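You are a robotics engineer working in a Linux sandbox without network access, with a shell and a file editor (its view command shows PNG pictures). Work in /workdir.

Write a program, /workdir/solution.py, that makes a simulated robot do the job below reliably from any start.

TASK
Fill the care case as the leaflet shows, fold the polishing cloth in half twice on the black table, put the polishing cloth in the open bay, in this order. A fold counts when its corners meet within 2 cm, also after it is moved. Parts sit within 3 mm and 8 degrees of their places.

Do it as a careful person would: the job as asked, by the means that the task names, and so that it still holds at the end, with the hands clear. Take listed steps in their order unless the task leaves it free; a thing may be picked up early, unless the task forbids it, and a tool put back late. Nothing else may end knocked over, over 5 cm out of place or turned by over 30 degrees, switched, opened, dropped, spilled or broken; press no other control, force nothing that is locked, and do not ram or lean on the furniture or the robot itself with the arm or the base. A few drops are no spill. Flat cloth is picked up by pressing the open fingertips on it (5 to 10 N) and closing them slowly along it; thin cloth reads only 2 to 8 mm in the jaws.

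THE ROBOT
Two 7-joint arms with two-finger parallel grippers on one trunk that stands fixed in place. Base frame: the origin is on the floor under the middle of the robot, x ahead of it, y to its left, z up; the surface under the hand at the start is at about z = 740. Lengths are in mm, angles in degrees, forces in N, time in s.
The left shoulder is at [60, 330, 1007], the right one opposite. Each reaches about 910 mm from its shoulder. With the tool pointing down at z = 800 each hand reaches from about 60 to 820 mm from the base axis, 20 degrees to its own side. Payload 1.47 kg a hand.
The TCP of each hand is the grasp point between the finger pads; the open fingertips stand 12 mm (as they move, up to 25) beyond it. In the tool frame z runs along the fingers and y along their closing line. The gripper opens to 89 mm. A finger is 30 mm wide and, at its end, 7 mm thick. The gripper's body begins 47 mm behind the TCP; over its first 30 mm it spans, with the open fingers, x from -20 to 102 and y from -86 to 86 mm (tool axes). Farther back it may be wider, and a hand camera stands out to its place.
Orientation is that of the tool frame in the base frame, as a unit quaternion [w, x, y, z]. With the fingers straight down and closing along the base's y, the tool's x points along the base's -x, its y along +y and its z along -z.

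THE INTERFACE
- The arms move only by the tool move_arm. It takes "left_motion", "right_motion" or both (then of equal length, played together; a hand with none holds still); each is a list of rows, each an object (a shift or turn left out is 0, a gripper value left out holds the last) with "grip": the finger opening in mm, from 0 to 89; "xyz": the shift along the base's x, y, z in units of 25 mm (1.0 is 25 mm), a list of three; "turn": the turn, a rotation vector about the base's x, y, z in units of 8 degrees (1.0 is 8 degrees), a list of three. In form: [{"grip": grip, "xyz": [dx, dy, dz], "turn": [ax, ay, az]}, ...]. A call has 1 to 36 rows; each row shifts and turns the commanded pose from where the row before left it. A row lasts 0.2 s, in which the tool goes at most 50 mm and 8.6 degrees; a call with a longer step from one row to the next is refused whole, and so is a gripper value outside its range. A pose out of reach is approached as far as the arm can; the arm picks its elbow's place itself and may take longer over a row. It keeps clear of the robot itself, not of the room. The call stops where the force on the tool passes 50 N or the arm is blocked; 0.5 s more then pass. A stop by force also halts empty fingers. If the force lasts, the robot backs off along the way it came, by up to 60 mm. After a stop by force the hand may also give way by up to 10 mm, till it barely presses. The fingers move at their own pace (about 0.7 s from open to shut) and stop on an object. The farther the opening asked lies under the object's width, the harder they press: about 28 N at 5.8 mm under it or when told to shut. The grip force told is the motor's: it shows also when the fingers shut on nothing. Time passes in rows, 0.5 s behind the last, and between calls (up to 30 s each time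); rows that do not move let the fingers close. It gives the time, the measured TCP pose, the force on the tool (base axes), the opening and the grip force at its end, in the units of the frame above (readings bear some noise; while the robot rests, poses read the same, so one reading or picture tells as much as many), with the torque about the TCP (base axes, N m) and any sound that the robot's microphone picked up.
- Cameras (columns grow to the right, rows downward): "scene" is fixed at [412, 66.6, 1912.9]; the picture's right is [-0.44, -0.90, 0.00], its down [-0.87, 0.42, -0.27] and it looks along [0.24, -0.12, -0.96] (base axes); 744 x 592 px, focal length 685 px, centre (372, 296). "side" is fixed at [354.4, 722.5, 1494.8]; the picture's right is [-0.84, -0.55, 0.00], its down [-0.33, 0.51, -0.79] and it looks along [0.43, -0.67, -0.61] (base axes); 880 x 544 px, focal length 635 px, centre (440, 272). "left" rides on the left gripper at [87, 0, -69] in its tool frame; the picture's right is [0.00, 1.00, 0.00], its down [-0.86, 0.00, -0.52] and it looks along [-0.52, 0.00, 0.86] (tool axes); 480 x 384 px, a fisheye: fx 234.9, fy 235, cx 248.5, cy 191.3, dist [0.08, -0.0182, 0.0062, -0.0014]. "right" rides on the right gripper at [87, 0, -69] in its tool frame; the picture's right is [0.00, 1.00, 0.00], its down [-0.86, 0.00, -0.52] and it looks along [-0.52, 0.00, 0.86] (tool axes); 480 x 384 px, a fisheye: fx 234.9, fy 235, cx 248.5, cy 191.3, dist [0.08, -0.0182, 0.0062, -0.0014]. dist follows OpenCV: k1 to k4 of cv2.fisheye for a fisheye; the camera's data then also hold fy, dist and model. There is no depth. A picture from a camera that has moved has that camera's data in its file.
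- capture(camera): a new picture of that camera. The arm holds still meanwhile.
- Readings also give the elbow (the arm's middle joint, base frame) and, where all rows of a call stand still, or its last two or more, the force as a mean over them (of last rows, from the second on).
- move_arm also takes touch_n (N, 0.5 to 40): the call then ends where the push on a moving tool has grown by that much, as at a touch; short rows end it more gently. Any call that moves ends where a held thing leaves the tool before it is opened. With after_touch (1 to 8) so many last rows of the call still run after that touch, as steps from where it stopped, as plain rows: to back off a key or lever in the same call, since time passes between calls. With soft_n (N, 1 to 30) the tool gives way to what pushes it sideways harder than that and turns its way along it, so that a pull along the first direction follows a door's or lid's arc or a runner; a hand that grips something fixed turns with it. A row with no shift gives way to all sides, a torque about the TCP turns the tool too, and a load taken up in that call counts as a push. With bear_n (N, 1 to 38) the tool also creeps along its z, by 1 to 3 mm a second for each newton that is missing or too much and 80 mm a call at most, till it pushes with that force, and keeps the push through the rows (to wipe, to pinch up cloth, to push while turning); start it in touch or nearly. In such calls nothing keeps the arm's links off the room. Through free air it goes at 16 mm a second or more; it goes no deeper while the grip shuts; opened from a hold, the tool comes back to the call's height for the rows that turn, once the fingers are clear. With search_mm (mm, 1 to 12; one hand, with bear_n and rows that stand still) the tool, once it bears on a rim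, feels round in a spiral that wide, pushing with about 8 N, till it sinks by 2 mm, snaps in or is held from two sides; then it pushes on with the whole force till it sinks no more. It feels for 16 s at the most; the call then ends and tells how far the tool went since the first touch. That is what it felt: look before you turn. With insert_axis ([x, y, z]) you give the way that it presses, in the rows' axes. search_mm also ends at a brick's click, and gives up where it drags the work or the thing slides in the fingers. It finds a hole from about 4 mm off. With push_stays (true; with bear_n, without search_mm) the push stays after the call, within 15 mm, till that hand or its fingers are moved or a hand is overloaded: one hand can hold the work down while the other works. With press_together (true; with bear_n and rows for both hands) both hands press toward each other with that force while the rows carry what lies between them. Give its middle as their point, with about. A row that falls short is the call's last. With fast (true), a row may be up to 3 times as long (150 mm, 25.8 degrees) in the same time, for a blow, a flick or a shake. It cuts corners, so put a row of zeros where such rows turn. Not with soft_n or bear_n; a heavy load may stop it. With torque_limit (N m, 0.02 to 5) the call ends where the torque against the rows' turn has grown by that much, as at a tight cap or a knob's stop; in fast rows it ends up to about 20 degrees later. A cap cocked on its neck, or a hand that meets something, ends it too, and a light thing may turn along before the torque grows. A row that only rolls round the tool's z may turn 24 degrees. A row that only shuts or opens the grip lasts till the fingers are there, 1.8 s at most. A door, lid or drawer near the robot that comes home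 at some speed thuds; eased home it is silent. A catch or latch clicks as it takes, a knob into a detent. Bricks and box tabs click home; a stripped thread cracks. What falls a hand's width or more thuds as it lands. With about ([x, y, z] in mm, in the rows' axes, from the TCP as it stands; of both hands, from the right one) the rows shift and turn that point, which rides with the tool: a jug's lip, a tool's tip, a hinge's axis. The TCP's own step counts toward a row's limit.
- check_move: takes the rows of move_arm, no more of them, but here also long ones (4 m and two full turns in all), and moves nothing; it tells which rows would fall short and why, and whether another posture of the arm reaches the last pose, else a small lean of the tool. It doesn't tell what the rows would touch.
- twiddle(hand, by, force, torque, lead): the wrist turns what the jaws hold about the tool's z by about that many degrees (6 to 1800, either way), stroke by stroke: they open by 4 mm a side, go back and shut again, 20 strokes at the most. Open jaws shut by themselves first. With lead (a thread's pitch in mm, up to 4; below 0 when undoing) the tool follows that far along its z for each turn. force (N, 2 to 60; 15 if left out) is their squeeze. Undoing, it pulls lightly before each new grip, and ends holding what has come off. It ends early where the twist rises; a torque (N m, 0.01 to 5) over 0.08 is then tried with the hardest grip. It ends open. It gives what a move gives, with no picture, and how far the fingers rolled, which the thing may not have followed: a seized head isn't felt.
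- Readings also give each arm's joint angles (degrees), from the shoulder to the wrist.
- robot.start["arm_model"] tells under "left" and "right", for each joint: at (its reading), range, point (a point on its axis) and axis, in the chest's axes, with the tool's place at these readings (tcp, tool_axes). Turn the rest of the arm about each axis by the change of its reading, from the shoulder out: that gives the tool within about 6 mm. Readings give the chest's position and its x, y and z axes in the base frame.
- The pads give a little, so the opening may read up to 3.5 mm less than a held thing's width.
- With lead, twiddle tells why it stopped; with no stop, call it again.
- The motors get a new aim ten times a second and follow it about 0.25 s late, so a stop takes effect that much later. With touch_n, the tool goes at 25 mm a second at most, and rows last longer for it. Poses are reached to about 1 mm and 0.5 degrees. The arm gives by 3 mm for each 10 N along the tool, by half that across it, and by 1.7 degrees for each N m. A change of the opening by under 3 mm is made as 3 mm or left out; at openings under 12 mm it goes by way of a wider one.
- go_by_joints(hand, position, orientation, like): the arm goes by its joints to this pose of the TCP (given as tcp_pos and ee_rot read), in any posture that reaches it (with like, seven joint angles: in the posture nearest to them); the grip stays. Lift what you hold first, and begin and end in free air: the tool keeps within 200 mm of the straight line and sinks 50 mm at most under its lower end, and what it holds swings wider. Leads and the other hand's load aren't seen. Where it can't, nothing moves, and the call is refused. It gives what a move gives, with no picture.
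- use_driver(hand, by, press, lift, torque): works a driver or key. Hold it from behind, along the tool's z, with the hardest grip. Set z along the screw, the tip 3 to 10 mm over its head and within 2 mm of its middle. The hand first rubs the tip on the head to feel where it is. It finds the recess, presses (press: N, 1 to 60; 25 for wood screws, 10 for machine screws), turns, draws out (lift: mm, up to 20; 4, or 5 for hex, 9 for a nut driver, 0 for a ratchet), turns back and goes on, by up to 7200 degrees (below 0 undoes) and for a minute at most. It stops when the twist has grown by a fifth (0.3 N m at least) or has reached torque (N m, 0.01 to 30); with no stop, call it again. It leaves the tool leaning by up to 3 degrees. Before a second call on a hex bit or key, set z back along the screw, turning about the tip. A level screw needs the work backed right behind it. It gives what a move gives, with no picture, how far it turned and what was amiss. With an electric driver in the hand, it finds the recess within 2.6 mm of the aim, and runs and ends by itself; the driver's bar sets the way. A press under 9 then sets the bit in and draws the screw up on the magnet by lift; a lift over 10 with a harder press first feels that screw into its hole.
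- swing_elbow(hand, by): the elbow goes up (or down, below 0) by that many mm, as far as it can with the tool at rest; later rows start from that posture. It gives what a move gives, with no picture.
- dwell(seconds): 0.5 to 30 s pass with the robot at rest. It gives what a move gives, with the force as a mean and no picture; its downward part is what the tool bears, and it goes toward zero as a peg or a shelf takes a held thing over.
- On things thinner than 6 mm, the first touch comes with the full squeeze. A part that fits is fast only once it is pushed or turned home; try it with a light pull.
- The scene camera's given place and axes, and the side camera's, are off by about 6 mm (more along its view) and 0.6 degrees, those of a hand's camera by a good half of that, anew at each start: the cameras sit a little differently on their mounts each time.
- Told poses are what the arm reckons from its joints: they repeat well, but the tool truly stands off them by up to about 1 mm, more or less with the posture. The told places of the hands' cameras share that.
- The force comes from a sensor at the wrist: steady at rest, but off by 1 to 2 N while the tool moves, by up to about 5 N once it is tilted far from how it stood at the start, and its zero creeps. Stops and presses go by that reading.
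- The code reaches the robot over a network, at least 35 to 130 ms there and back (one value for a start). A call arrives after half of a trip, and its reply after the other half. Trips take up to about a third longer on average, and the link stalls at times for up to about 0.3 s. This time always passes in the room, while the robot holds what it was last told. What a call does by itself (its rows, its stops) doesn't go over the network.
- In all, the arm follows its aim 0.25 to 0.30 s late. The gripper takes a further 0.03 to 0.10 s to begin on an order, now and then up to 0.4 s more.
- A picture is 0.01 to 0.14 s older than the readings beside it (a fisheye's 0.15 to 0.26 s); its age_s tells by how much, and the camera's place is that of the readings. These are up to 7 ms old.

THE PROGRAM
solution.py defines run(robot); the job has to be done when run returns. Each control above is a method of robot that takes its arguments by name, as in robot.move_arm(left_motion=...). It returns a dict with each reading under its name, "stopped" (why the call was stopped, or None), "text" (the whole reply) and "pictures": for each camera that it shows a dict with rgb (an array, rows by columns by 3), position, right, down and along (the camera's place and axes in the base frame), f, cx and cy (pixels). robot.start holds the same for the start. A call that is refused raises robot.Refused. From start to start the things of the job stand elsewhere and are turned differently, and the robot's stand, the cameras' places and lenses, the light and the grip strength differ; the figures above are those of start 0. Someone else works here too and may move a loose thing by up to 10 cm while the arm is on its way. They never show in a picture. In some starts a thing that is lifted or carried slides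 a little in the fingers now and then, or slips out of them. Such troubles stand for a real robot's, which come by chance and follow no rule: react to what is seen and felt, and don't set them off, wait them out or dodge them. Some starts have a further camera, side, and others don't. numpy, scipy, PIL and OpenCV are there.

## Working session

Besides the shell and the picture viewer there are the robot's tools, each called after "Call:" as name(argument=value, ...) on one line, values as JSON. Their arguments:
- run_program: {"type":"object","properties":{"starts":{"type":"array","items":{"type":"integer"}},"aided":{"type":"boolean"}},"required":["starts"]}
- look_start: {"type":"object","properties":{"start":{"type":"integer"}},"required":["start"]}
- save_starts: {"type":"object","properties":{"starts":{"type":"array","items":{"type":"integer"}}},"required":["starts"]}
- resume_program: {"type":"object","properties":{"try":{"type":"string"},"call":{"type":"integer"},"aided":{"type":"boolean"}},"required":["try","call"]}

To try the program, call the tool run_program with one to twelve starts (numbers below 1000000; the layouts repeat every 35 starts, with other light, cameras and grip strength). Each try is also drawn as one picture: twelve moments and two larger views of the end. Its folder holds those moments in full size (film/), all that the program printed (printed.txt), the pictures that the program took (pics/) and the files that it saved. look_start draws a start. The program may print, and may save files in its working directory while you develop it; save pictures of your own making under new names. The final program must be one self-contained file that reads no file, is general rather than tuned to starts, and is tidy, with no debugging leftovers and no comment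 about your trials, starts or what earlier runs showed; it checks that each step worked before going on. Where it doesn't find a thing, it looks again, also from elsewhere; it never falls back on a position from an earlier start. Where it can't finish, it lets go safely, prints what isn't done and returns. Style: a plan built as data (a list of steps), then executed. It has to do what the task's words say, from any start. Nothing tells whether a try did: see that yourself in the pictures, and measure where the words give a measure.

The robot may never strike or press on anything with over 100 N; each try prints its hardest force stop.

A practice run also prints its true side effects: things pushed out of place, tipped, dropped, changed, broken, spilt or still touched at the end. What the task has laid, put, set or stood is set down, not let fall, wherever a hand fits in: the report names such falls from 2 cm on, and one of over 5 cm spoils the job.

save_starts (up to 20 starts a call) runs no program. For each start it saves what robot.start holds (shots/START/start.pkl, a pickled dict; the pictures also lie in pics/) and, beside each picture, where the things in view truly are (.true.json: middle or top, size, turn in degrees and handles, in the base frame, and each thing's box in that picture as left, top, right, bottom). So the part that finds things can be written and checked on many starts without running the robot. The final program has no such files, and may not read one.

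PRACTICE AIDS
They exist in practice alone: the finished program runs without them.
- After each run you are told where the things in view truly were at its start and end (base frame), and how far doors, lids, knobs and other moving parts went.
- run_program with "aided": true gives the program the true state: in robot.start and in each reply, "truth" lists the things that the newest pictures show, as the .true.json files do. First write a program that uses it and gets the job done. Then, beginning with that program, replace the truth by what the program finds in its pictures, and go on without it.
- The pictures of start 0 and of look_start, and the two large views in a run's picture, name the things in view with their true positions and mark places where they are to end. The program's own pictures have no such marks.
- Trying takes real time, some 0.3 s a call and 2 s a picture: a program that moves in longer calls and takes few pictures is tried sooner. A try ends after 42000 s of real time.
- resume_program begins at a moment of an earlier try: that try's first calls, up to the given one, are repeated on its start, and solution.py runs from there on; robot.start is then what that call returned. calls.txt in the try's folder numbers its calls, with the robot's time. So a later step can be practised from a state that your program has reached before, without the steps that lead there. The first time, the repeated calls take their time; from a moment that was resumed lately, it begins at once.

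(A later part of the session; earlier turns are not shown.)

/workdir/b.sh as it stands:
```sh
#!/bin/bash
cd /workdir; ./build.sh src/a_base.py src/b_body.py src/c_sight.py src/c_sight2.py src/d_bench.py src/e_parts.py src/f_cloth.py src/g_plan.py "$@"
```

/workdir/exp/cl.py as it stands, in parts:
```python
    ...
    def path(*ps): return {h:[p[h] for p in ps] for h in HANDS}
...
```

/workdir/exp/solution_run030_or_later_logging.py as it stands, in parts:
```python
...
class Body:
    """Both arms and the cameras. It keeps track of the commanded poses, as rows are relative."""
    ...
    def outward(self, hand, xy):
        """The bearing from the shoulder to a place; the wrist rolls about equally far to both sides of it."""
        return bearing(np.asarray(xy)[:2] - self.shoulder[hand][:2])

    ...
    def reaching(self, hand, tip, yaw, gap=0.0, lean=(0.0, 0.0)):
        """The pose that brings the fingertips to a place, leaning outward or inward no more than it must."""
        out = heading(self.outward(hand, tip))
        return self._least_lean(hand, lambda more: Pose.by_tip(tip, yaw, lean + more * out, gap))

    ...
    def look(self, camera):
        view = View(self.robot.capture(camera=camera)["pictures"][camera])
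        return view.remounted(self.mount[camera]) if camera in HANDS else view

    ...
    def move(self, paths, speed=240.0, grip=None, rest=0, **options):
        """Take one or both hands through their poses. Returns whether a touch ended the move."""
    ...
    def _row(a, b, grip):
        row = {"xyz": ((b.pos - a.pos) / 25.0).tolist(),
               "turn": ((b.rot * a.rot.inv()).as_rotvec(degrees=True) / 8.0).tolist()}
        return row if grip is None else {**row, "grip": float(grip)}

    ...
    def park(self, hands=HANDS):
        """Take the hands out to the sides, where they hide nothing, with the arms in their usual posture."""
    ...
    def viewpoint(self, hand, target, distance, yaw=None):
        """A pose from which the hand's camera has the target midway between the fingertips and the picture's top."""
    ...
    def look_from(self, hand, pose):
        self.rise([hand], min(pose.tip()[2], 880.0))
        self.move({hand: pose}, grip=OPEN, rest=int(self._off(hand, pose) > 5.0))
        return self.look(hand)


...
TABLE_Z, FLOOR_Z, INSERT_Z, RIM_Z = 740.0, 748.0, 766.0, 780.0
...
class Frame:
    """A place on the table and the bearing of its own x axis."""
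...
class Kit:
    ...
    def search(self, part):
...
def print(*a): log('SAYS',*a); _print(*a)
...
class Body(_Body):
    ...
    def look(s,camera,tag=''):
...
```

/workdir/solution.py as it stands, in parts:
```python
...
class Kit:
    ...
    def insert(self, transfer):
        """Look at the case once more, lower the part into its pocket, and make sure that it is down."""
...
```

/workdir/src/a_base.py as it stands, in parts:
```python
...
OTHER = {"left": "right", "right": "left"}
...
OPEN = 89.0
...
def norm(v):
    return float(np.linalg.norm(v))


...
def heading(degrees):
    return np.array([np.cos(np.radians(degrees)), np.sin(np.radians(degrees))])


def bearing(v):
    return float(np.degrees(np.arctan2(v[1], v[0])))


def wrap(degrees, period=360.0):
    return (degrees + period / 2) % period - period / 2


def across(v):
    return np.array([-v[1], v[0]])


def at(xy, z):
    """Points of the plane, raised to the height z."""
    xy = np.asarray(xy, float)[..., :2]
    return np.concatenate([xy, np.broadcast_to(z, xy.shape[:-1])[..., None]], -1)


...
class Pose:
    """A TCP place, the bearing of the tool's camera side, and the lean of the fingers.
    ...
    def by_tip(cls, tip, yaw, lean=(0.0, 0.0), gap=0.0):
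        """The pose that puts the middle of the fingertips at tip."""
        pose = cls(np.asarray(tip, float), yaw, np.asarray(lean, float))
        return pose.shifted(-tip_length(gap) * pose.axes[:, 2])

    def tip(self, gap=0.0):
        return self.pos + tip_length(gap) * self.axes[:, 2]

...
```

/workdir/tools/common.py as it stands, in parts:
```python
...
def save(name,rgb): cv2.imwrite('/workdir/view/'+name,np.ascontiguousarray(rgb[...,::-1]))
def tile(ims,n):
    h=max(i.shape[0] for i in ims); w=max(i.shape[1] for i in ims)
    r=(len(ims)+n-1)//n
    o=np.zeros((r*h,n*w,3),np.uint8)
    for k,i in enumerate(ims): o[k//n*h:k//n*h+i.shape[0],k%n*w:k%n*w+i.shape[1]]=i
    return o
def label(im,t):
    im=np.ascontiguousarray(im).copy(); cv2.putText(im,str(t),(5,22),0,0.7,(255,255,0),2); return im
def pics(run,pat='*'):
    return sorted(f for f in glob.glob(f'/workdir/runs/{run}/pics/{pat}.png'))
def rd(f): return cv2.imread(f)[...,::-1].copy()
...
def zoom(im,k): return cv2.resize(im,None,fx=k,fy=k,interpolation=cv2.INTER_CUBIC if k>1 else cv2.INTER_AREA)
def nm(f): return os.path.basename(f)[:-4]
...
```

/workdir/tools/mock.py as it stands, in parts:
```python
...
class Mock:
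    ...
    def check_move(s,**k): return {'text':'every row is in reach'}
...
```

```bash
cd /workdir && cat > exp/p5.py <<'E'
LOG=open('log.txt','w')
def log(*a): print(*a,file=LOG,flush=True)
def why(t):
    import re
    if 'fall short' not in t: return 'ok'
    m=re.search(r'\(row (\d+): ([^;]*); short by ([\d.]+)',t)
    return m and f'{m[1]}:{m[2][-22:]}:{m[3]}' or t[:80]
def run(robot):
    B=Body(robot); B.park(); B.look('scene')
    T={t['name']:t for t in robot.start['truth']}
    for hand,xy,d,yaw in (('right',(500,-120),620,0.),('right',(450,-200),560,180.),('right',(520,-60),700,0.),('left',(500,120),620,0.)):
        B.park([OTHER[hand]])
        if yaw==180.: yaw=150.
        try:
            p=B.viewpoint(hand,at(xy,TABLE_Z),d,yaw); log(hand,p)
            B.look_from(hand,p)
        except Exception as e: log('ERR',e)
    B.park()
    if T['black table']['centre' if 'centre' in T['black table'] else 'top'][0]>560: return
    B.move({'left':Pose(np.array([420.,300.,950.]),0.)})
    bay=Frame(np.array([396.,-371.]),-103.)
    slope = [(-200.0, RIM_Z + 160.0), (-190.0, RIM_Z + 100.0), (-150.0, RIM_Z + 35.0), (-105.0, RIM_Z - 5.0),(-60.0, FLOOR_Z + 14.0), (0.0, FLOOR_Z + 13.0),(24.,FLOOR_Z+60.)]
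    for turn,side,aside in itertools.product((0.,90.,180.),(90.,-90.),(-40.,40.)):
        way=heading(bay.yaw+turn); tip=at(bay.xy+44*way+aside*across(-way),FLOOR_Z+13)
        out=B.outward('left',tip); yaw=out+wrap(bearing(-way)+side-out)
        p=[B.reaching('left',at(tip[:2]+a*way,z),yaw) for a,z in slope]
        t=robot.check_move(left_motion=[B._row(a,b,None) for a,b in zip([B.aim['left']]+p,p)])['text']
        log('stow',turn,side,aside,'yaw-out',round(yaw-out),[round(norm(q.lean)) for q in p],why(t))
    for x,yaw,lean in itertools.product((330.,400.,470.),(0.,-180.,180.),(20.,32.)):
        p=[Pose.by_tip([x,500.,865.],yaw,[0,-12.]),Pose.by_tip([x,520.,735.],yaw,[0,-lean],OPEN),Pose.by_tip([x,470.,880.],yaw),Pose.by_tip([x,250.,754.],yaw,[0,20.])]
        t=robot.check_move(left_motion=[B._row(a,b,None) for a,b in zip([B.aim['left']]+p,p)])['text']
        log('clamp',x,yaw,lean,why(t))
    for xy,d in (((400,390),420),((400,470),300),((400,300),300)):
        p=B.viewpoint('right',at(xy,TABLE_Z),d); B.park(['left']); log('right view',p)
        try: B.look_from('right',p)
        except Exception as e: log('ERR',e)
E
./b.sh exp/p5.py; grep -nE "SEEN|CLAMP|FAR|OPEN SIDE|LEAN|SAYS" runs/025_start178/log.txt | tail -14 | cut -c1-200; grep -nE "SEEN|CLAMP|FAR|OPEN SIDE|LEAN|SAYS" runs/026_start213/log.txt | tail -14 | cut -c1-200
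```

```text
335:SEEN [293, 156, 292, 155] D 5 0.5 true [294, 4, 293, 6, 294, 293] open 0.51 top 747.0 t652 r2550
346:SEEN [286, 156, 295, 153] D -1 0.49 true [297, 4, 296, 5, 297, 296] open 0.51 top 746.0 t667 r2637
350:LEAN 14 ['left', 'right']
351:LEAN 32 ['right']
356:CLAMP (1, 32) {'right': ([38, 90], 2.7)} [[266, -83, 6], [-18, -69, 31], [-21, -68, 24], [264, -80, 3]]
360:FAR [[555.0, 147.6], [549.6, -11.0]] [[548.0, -10.0, 746.0], [406.0, 8.0, 901.0], [398.0, 9.0, 898.0], [547.0, -6.0, 743.0]] [405, 38, 875]
369:SEEN [128, 168, 151, 157] D 11 0.26 true [12, 5, 14, 6, 9, 16] open 0.26 top 774.0 t694 r2859
380:SEEN [144, 155, 129, 158] D 6 0.24 true [12, 5, 11, 4, 10, 14] open 0.25 top 774.0 t715 r2997
391:SEEN [144, 155, 129, 151] D 6 0.24 true [11, 5, 11, 4, 9, 14] open 0.25 top 774.0 t733 r3078
398:LEAN 32 ['right']
399:LEAN 32 ['right']
404:CLAMP (0, 32) {'right': ([133, 90], 4.9)} [[-9, 87, 15], [-12, 91, 26], [-11, 87, 26], [-7, 84, 11]]
415:SEEN [151, 166, 138, 160] D 10 0.26 true [14, 6, 14, 4, 13, 15] open 0.24 top 780.0 t768 r3370
418:SAYS All done.
462:SEEN 2 [287, 156, 295, 147] whole [287, 156, 295, 147] D 1 0.5 pic 56 t778 r2723
465:LEAN 14 ['left', 'right']
466:LEAN 32 ['right']
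471:CLAMP (1, 32) {'right': ([40, 90], 2.4)}
475:FAR [[554.3, 146.5], [545.7, -11.6]] [404, 40, 875]
484:SEEN 4 [132, 167, 147, 156] whole [132, 167, 147, 156] D 5 0.27 pic 58 t804 r2920
494:SEEN 4 [144, 156, 132, 157] whole [144, 156, 132, 157] D -2 0.24 pic 59 t824 r3045
504:SEEN 4 [145, 157, 128, 152] whole [145, 157, 131, 157] D -1 0.24 pic 60 t842 r3117
510:LEAN 32 ['right']
511:LEAN 32 ['right']
516:CLAMP (0, 32) {'right': ([128, 90], 8.4)}
527:SEEN 4 [207, 187, 135, 189] whole [207, 187, 135, 189] D 7 0.3 pic 62 t876 r3380
537:SEEN 4 [152, 166, 135, 160] whole [152, 166, 135, 160] D 2 0.27 pic 63 t889 r3441
539:SAYS All done.
```

Call:
run_program(starts=[239,64,3,0,21,8,14,25], aided=true)

```text
start 239: the program ran to its end; ended at 52 s after 51 calls; force stops 0; side effects: none; picture: runs/032_start239/film.png
truly, at the start (base frame, mm): care case middle [455.0, -385.0, 760.0], turned -103.0 degrees; groove wash bottle middle [548.0, 383.0, 789.0], turned -123.0 degrees; stylus drops vial middle [467.0, 406.0, 770.0], turned -74.0 degrees; bubble level middle [366.0, 276.0, 756.0], turned -20.0 degrees; singles adapter middle [680.0, 269.0, 759.0], turned -86.0 degrees; tip putty pot middle [463.0, 169.0, 760.0], turned -116.0 degrees; groove brush middle [276.0, 227.0, 759.0], turned 131.0 degrees; polishing cloth middle [374.0, -26.0, 761.0], its own corners [[337.0, 88.0, 741.0], [346.0, -30.0, 741.0], [460.0, -72.0, 748.0], [310.0, -10.0, 741.0]], 24% lying open; black table top [550.0, -120.0, 740.0], turned -90.0 degrees; open bay top [396.0, -371.0, 748.0], turned -103.0 degrees
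truly, at the end (base frame, mm): care case middle [455.0, -385.0, 760.0], turned -103.0 degrees; groove wash bottle middle [548.0, 383.0, 789.0], turned -123.0 degrees; stylus drops vial middle [467.0, 406.0, 770.0], turned -74.0 degrees; bubble level middle [366.0, 276.0, 756.0], turned -20.0 degrees; singles adapter middle [680.0, 269.0, 759.0], turned -86.0 degrees; tip putty pot middle [463.0, 169.0, 760.0], turned -116.0 degrees; groove brush middle [276.0, 227.0, 759.0], turned 131.0 degrees; polishing cloth middle [374.0, -26.0, 761.0], its own corners [[337.0, 88.0, 741.0], [346.0, -30.0, 741.0], [460.0, -72.0, 748.0], [310.0, -10.0, 741.0]], 24% lying open; black table top [550.0, -120.0, 740.0], turned -90.0 degrees; open bay top [396.0, -371.0, 748.0], turned -103.0 degrees

start 64: the program ran to its end; ended at 53 s after 51 calls; force stops 0; side effects: none; picture: runs/032_start64/film.png
truly, at the start (base frame, mm): care case middle [455.0, -385.0, 760.0], turned -103.0 degrees; groove wash bottle middle [548.0, 383.0, 789.0], turned -123.0 degrees; stylus drops vial middle [467.0, 406.0, 770.0], turned -74.0 degrees; bubble level middle [366.0, 276.0, 756.0], turned -20.0 degrees; singles adapter middle [680.0, 269.0, 759.0], turned -86.0 degrees; tip putty pot middle [463.0, 169.0, 760.0], turned -116.0 degrees; groove brush middle [276.0, 227.0, 759.0], turned 131.0 degrees; polishing cloth middle [374.0, -26.0, 761.0], its own corners [[337.0, 88.0, 741.0], [346.0, -30.0, 741.0], [460.0, -72.0, 748.0], [310.0, -10.0, 741.0]], 24% lying open; black table top [550.0, -120.0, 740.0], turned -90.0 degrees; open bay top [396.0, -371.0, 748.0], turned -103.0 degrees; care kit leaflet middle [757.0, -151.0, 873.0], turned -91.0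 degrees
truly, at the end (base frame, mm): care case middle [455.0, -385.0, 760.0], turned -103.0 degrees; groove wash bottle middle [548.0, 383.0, 789.0], turned -123.0 degrees; stylus drops vial middle [467.0, 406.0, 770.0], turned -74.0 degrees; bubble level middle [366.0, 276.0, 756.0], turned -20.0 degrees; singles adapter middle [680.0, 269.0, 759.0], turned -86.0 degrees; tip putty pot middle [463.0, 169.0, 760.0], turned -116.0 degrees; groove brush middle [276.0, 227.0, 759.0], turned 131.0 degrees; polishing cloth middle [374.0, -26.0, 761.0], its own corners [[337.0, 88.0, 741.0], [346.0, -30.0, 741.0], [460.0, -72.0, 748.0], [310.0, -10.0, 741.0]], 24% lying open; black table top [550.0, -120.0, 740.0], turned -90.0 degrees; open bay top [396.0, -371.0, 748.0], turned -103.0 degrees

start 3: the program ran to its end; ended at 32 s after 13 calls; force stops 0; side effects: none; picture: runs/032_start3/film.png
truly, at the start (base frame, mm): care case middle [523.0, -184.0, 760.0], turned -2.0 degrees; groove wash bottle middle [438.0, 592.0, 789.0], turned -61.0 degrees; stylus drops vial middle [383.0, 299.0, 770.0], turned -146.0 degrees; bubble level middle [541.0, 310.0, 756.0], turned -108.0 degrees; singles adapter middle [752.0, 386.0, 759.0], turned 17.0 degrees; tip putty pot middle [669.0, 584.0, 760.0], turned -111.0 degrees; groove brush middle [492.0, 412.0, 759.0], turned 31.0 degrees; polishing cloth middle [500.0, 155.0, 756.0], its own corners [[479.0, 266.0, 741.0], [499.0, 169.0, 741.0], [604.0, 48.0, 741.0], [392.0, 105.0, 741.0]], 30% lying open; black table top [650.0, 80.0, 740.0], turned -90.0 degrees; open bay top [521.0, -244.0, 748.0], turned -2.0 degrees; care kit leaflet middle [801.0, 107.0, 873.0], turned -101.0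 degrees
truly, at the end (base frame, mm): care case middle [523.0, -184.0, 760.0], turned -2.0 degrees; groove wash bottle middle [438.0, 592.0, 789.0], turned -61.0 degrees; stylus drops vial middle [383.0, 299.0, 770.0], turned -146.0 degrees; bubble level middle [541.0, 310.0, 756.0], turned -108.0 degrees; singles adapter middle [752.0, 386.0, 759.0], turned 17.0 degrees; tip putty pot middle [669.0, 584.0, 760.0], turned -111.0 degrees; groove brush middle [492.0, 412.0, 759.0], turned 31.0 degrees; polishing cloth middle [500.0, 155.0, 756.0], its own corners [[479.0, 266.0, 741.0], [499.0, 169.0, 741.0], [604.0, 48.0, 741.0], [392.0, 105.0, 741.0]], 30% lying open; black table top [650.0, 80.0, 740.0], turned -90.0 degrees; open bay top [521.0, -244.0, 748.0], turned -2.0 degrees

start 0: the program ran to its end; ended at 32 s after 13 calls; force stops 0; side effects: none; picture: runs/032_start0/film.png
truly, at the start (base frame, mm): care case middle [758.0, -396.0, 760.0], turned 158.0 degrees; groove wash bottle middle [469.0, 211.0, 789.0], turned 116.0 degrees; stylus drops vial middle [594.0, 289.0, 770.0], turned -48.0 degrees; bubble level middle [817.0, 415.0, 756.0], turned 175.0 degrees; singles adapter middle [726.0, 257.0, 759.0], turned -72.0 degrees; tip putty pot middle [594.0, 40.0, 760.0], turned -169.0 degrees; groove brush middle [570.0, 207.0, 759.0], turned 5.0 degrees; polishing cloth middle [684.0, 67.0, 761.0], its own corners [[615.0, 151.0, 741.0], [677.0, 60.0, 741.0], [824.0, 16.0, 746.0], [610.0, 63.0, 743.0]], 24% lying open; black table top [800.0, -70.0, 740.0], turned -90.0 degrees; open bay top [781.0, -339.0, 748.0], turned 158.0 degrees
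truly, at the end (base frame, mm): care case middle [758.0, -396.0, 760.0], turned 158.0 degrees; groove wash bottle middle [469.0, 211.0, 789.0], turned 116.0 degrees; stylus drops vial middle [594.0, 289.0, 770.0], turned -48.0 degrees; bubble level middle [817.0, 415.0, 756.0], turned 175.0 degrees; singles adapter middle [726.0, 257.0, 759.0], turned -72.0 degrees; tip putty pot middle [594.0, 40.0, 760.0], turned -169.0 degrees; groove brush middle [570.0, 207.0, 759.0], turned 5.0 degrees; polishing cloth middle [684.0, 67.0, 761.0], its own corners [[615.0, 151.0, 741.0], [677.0, 60.0, 741.0], [824.0, 16.0, 746.0], [610.0, 63.0, 743.0]], 24% lying open; black table top [800.0, -70.0, 740.0], turned -90.0 degrees; open bay top [781.0, -339.0, 748.0], turned 158.0 degrees

start 21: the program ran to its end; ended at 32 s after 13 calls; force stops 0; side effects: none; picture: runs/032_start21/film.png
truly, at the start (base frame, mm): care case middle [668.0, -547.0, 760.0], turned 53.0 degrees; groove wash bottle middle [515.0, 256.0, 789.0], turned -24.0 degrees; stylus drops vial middle [490.0, 3.0, 770.0], turned 3.0 degrees; bubble level middle [659.0, 22.0, 756.0], turned -173.0 degrees; singles adapter middle [687.0, 145.0, 759.0], turned -125.0 degrees; tip putty pot middle [421.0, 399.0, 760.0], turned -25.0 degrees; groove brush middle [508.0, 386.0, 759.0], turned 135.0 degrees; polishing cloth middle [569.0, -120.0, 759.0], its own corners [[542.0, -6.0, 741.0], [563.0, -103.0, 741.0], [674.0, -241.0, 741.0], [488.0, -124.0, 741.0]], 28% lying open; black table top [700.0, -120.0, 740.0], turned -90.0 degrees; open bay top [717.0, -583.0, 748.0], turned 53.0 degrees
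truly, at the end (base frame, mm): care case middle [668.0, -547.0, 760.0], turned 53.0 degrees; groove wash bottle middle [515.0, 256.0, 789.0], turned -24.0 degrees; stylus drops vial middle [490.0, 3.0, 770.0], turned 3.0 degrees; bubble level middle [659.0, 22.0, 756.0], turned -173.0 degrees; singles adapter middle [687.0, 145.0, 759.0], turned -125.0 degrees; tip putty pot middle [421.0, 399.0, 760.0], turned -25.0 degrees; groove brush middle [508.0, 386.0, 759.0], turned 135.0 degrees; polishing cloth middle [569.0, -120.0, 759.0], its own corners [[542.0, -6.0, 741.0], [563.0, -103.0, 741.0], [674.0, -241.0, 741.0], [488.0, -124.0, 741.0]], 28% lying open; black table top [700.0, -120.0, 740.0], turned -90.0 degrees; open bay top [717.0, -583.0, 748.0], turned 53.0 degrees

start 8: the program ran to its end; ended at 33 s after 14 calls; force stops 0; side effects: none; picture: runs/032_start8/film.png
truly, at the start (base frame, mm): care case middle [673.0, -273.0, 760.0], turned 19.0 degrees; groove wash bottle middle [614.0, 468.0, 789.0], turned -74.0 degrees; stylus drops vial middle [480.0, 73.0, 770.0], turned -110.0 degrees; bubble level middle [759.0, 297.0, 756.0], turned 19.0 degrees; singles adapter middle [530.0, 228.0, 759.0], turned 104.0 degrees; tip putty pot middle [607.0, 357.0, 760.0], turned 91.0 degrees; groove brush middle [472.0, 507.0, 759.0], turned 51.0 degrees; polishing cloth middle [617.0, 133.0, 759.0], its own corners [[592.0, 246.0, 741.0], [604.0, 152.0, 741.0], [721.0, 57.0, 741.0], [527.0, 112.0, 741.0]], 26% lying open; black table top [750.0, 80.0, 740.0], turned -90.0 degrees; open bay top [693.0, -331.0, 748.0], turned 19.0 degrees
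truly, at the end (base frame, mm): care case middle [673.0, -273.0, 760.0], turned 19.0 degrees; groove wash bottle middle [614.0, 468.0, 789.0], turned -74.0 degrees; stylus drops vial middle [480.0, 73.0, 770.0], turned -110.0 degrees; bubble level middle [759.0, 297.0, 756.0], turned 19.0 degrees; singles adapter middle [530.0, 228.0, 759.0], turned 104.0 degrees; tip putty pot middle [607.0, 357.0, 760.0], turned 91.0 degrees; groove brush middle [472.0, 507.0, 759.0], turned 51.0 degrees; polishing cloth middle [617.0, 133.0, 759.0], its own corners [[592.0, 246.0, 741.0], [604.0, 152.0, 741.0], [721.0, 57.0, 741.0], [527.0, 112.0, 741.0]], 26% lying open; black table top [750.0, 80.0, 740.0], turned -90.0 degrees; open bay top [693.0, -331.0, 748.0], turned 19.0 degrees

start 14: the program ran to its end; ended at 32 s after 13 calls; force stops 0; side effects: none; picture: runs/032_start14/film.png
truly, at the start (base frame, mm): care case middle [563.0, -368.0, 760.0], turned -73.0 degrees; groove wash bottle middle [671.0, 210.0, 789.0], turned -76.0 degrees; stylus drops vial middle [515.0, 306.0, 770.0], turned 35.0 degrees; bubble level middle [682.0, 89.0, 756.0], turned -119.0 degrees; singles adapter middle [492.0, 33.0, 759.0], turned 92.0 degrees; tip putty pot middle [684.0, 273.0, 760.0], turned 158.0 degrees; groove brush middle [494.0, 202.0, 759.0], turned -130.0 degrees; polishing cloth middle [550.0, -45.0, 756.0], its own corners [[529.0, 66.0, 741.0], [548.0, -31.0, 741.0], [654.0, -152.0, 741.0], [442.0, -95.0, 741.0]], 30% lying open; black table top [700.0, -120.0, 740.0], turned -90.0 degrees; open bay top [505.0, -385.0, 748.0], turned -73.0 degrees
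truly, at the end (base frame, mm): care case middle [563.0, -368.0, 760.0], turned -73.0 degrees; groove wash bottle middle [671.0, 210.0, 789.0], turned -76.0 degrees; stylus drops vial middle [515.0, 306.0, 770.0], turned 35.0 degrees; bubble level middle [682.0, 89.0, 756.0], turned -119.0 degrees; singles adapter middle [492.0, 33.0, 759.0], turned 92.0 degrees; tip putty pot middle [684.0, 273.0, 760.0], turned 158.0 degrees; groove brush middle [494.0, 202.0, 759.0], turned -130.0 degrees; polishing cloth middle [550.0, -45.0, 756.0], its own corners [[529.0, 66.0, 741.0], [548.0, -31.0, 741.0], [654.0, -152.0, 741.0], [442.0, -95.0, 741.0]], 30% lying open; black table top [700.0, -120.0, 740.0], turned -90.0 degrees; open bay top [505.0, -385.0, 748.0], turned -73.0 degrees

start 25: the program ran to its end; ended at 31 s after 12 calls; force stops 0; side effects: none; picture: runs/032_start25/film.png
truly, at the start (base frame, mm): care case middle [588.0, -273.0, 760.0], turned -160.0 degrees; groove wash bottle middle [430.0, 502.0, 789.0], turned 94.0 degrees; stylus drops vial middle [531.0, 440.0, 770.0], turned -122.0 degrees; bubble level middle [544.0, 364.0, 756.0], turned -120.0 degrees; singles adapter middle [867.0, 443.0, 759.0], turned -105.0 degrees; tip putty pot middle [512.0, 195.0, 760.0], turned -176.0 degrees; groove brush middle [688.0, 245.0, 759.0], turned 18.0 degrees; polishing cloth middle [611.0, 134.0, 763.0], its own corners [[581.0, 259.0, 742.0], [609.0, 136.0, 741.0], [727.0, 75.0, 752.0], [527.0, 132.0, 741.0]], 21% lying open; black table top [750.0, 80.0, 740.0], turned -90.0 degrees; open bay top [567.0, -215.0, 748.0], turned -160.0 degrees
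truly, at the end (base frame, mm): care case middle [588.0, -273.0, 760.0], turned -160.0 degrees; groove wash bottle middle [430.0, 502.0, 789.0], turned 94.0 degrees; stylus drops vial middle [531.0, 440.0, 770.0], turned -122.0 degrees; bubble level middle [544.0, 364.0, 756.0], turned -120.0 degrees; singles adapter middle [867.0, 443.0, 759.0], turned -105.0 degrees; tip putty pot middle [512.0, 195.0, 760.0], turned -176.0 degrees; groove brush middle [688.0, 245.0, 759.0], turned 18.0 degrees; polishing cloth middle [611.0, 134.0, 763.0], its own corners [[581.0, 259.0, 742.0], [609.0, 136.0, 741.0], [727.0, 75.0, 752.0], [527.0, 132.0, 741.0]], 21% lying open; black table top [750.0, 80.0, 740.0], turned -90.0 degrees; open bay top [567.0, -215.0, 748.0], turned -160.0 degrees
```

```bash
cd /workdir && cp exp/clean_031.py solution.py; cut -c1-200 runs/032_start239/log.txt; python - <<'E'
import sys; sys.path.insert(0,'tools')
from common import *
ims=[]
for r in ('032_start239','032_start21','032_start3'):
    f=[p for p in pics(r) if not nm(p).startswith('000') and 'scene' not in p]
    ims+=[label(zoom(rd(p),.7),r[9:]+' '+nm(p)) for p in f[:4]]
f=[p for p in pics('032_start239') if not nm(p).startswith('000') and 'scene' not in p]
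ims+=[label(zoom(rd(p),.7),nm(p)) for p in f[4:]]
save('a.png',tile(ims,4))
E
```

```text
right Pose(pos=array([ 506.32959533, -152.03525991, 1273.94537741]), yaw=0.0, lean=array([7.22018178, 3.44513789]))
right Pose(pos=array([ 399.82364403, -171.03066737, 1211.91846272]), yaw=150.0, lean=array([0., 0.]))
right Pose(pos=array([ 458.01662452, -151.64317294, 1344.36495225]), yaw=0.0, lean=array([14.66164314,  8.60443028]))
left Pose(pos=array([ 506.34156446,  152.06006765, 1273.94374642]), yaw=0.0, lean=array([ 7.21890566, -3.44781105]))
stow 0.0 90.0 -40.0 yaw-out -129 [4, 2, 6, 12, 20, 33, 38] 1:(1 is at the shoulder):43.0
stow 0.0 90.0 40.0 yaw-out -124 [0, 0, 0, 1, 8, 19, 24] 1:(1 is at the shoulder):38.0
stow 0.0 -90.0 -40.0 yaw-out 51 [4, 2, 6, 12, 20, 33, 38] ok
stow 0.0 -90.0 40.0 yaw-out 56 [0, 0, 0, 1, 8, 19, 24] ok
stow 90.0 90.0 -40.0 yaw-out -43 [0, 0, 0, 1, 7, 16, 20] ok
stow 90.0 90.0 40.0 yaw-out -39 [11, 9, 11, 16, 22, 33, 37] ok
stow 90.0 -90.0 -40.0 yaw-out 137 [0, 0, 0, 1, 7, 16, 20] ok
stow 90.0 -90.0 40.0 yaw-out 141 [11, 9, 11, 16, 22, 33, 37] ok
stow 180.0 90.0 -40.0 yaw-out 52 [40, 45, 33, 23, 14, 3, 0] 1:the arm is stretched:11.0
stow 180.0 90.0 40.0 yaw-out 47 [40, 40, 40, 37, 26, 15, 11] 1:the arm is stretched:67.0
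stow 180.0 -90.0 -40.0 yaw-out -128 [40, 45, 33, 23, 14, 3, 0] 1:(1 is at the shoulder):98.0
stow 180.0 -90.0 40.0 yaw-out -133 [40, 40, 40, 37, 26, 15, 11] 1:(1 is at the shoulder):110.0
clamp 330.0 0.0 20.0 ok
clamp 330.0 0.0 32.0 ok
clamp 330.0 -180.0 20.0 ok
clamp 330.0 -180.0 32.0 ok
clamp 330.0 180.0 20.0 ok
clamp 330.0 180.0 32.0 ok
clamp 400.0 0.0 20.0 ok
clamp 400.0 0.0 32.0 ok
clamp 400.0 -180.0 20.0 ok
clamp 400.0 -180.0 32.0 ok
clamp 400.0 180.0 20.0 ok
clamp 400.0 180.0 32.0 ok
clamp 470.0 0.0 20.0 ok
clamp 470.0 0.0 32.0 ok
clamp 470.0 -180.0 20.0 ok
clamp 470.0 -180.0 32.0 ok
clamp 470.0 180.0 20.0 ok
clamp 470.0 180.0 32.0 ok
right view Pose(pos=array([ 364.39183388,  314.5827632 , 1066.91702646]), yaw=64.7257124705949, lean=array([ 7.68513776, 16.27693637]))
right view Pose(pos=array([364.26349331, 385.89987732, 941.1973859 ]), yaw=66.97799661449655, lean=array([ 8.60386126, 20.24780412]))
right view Pose(pos=array([368.57366574, 241.76096514, 950.83386106]), yaw=61.64828093106149, lean=array([ 7.12324192, 13.20073576]))
```

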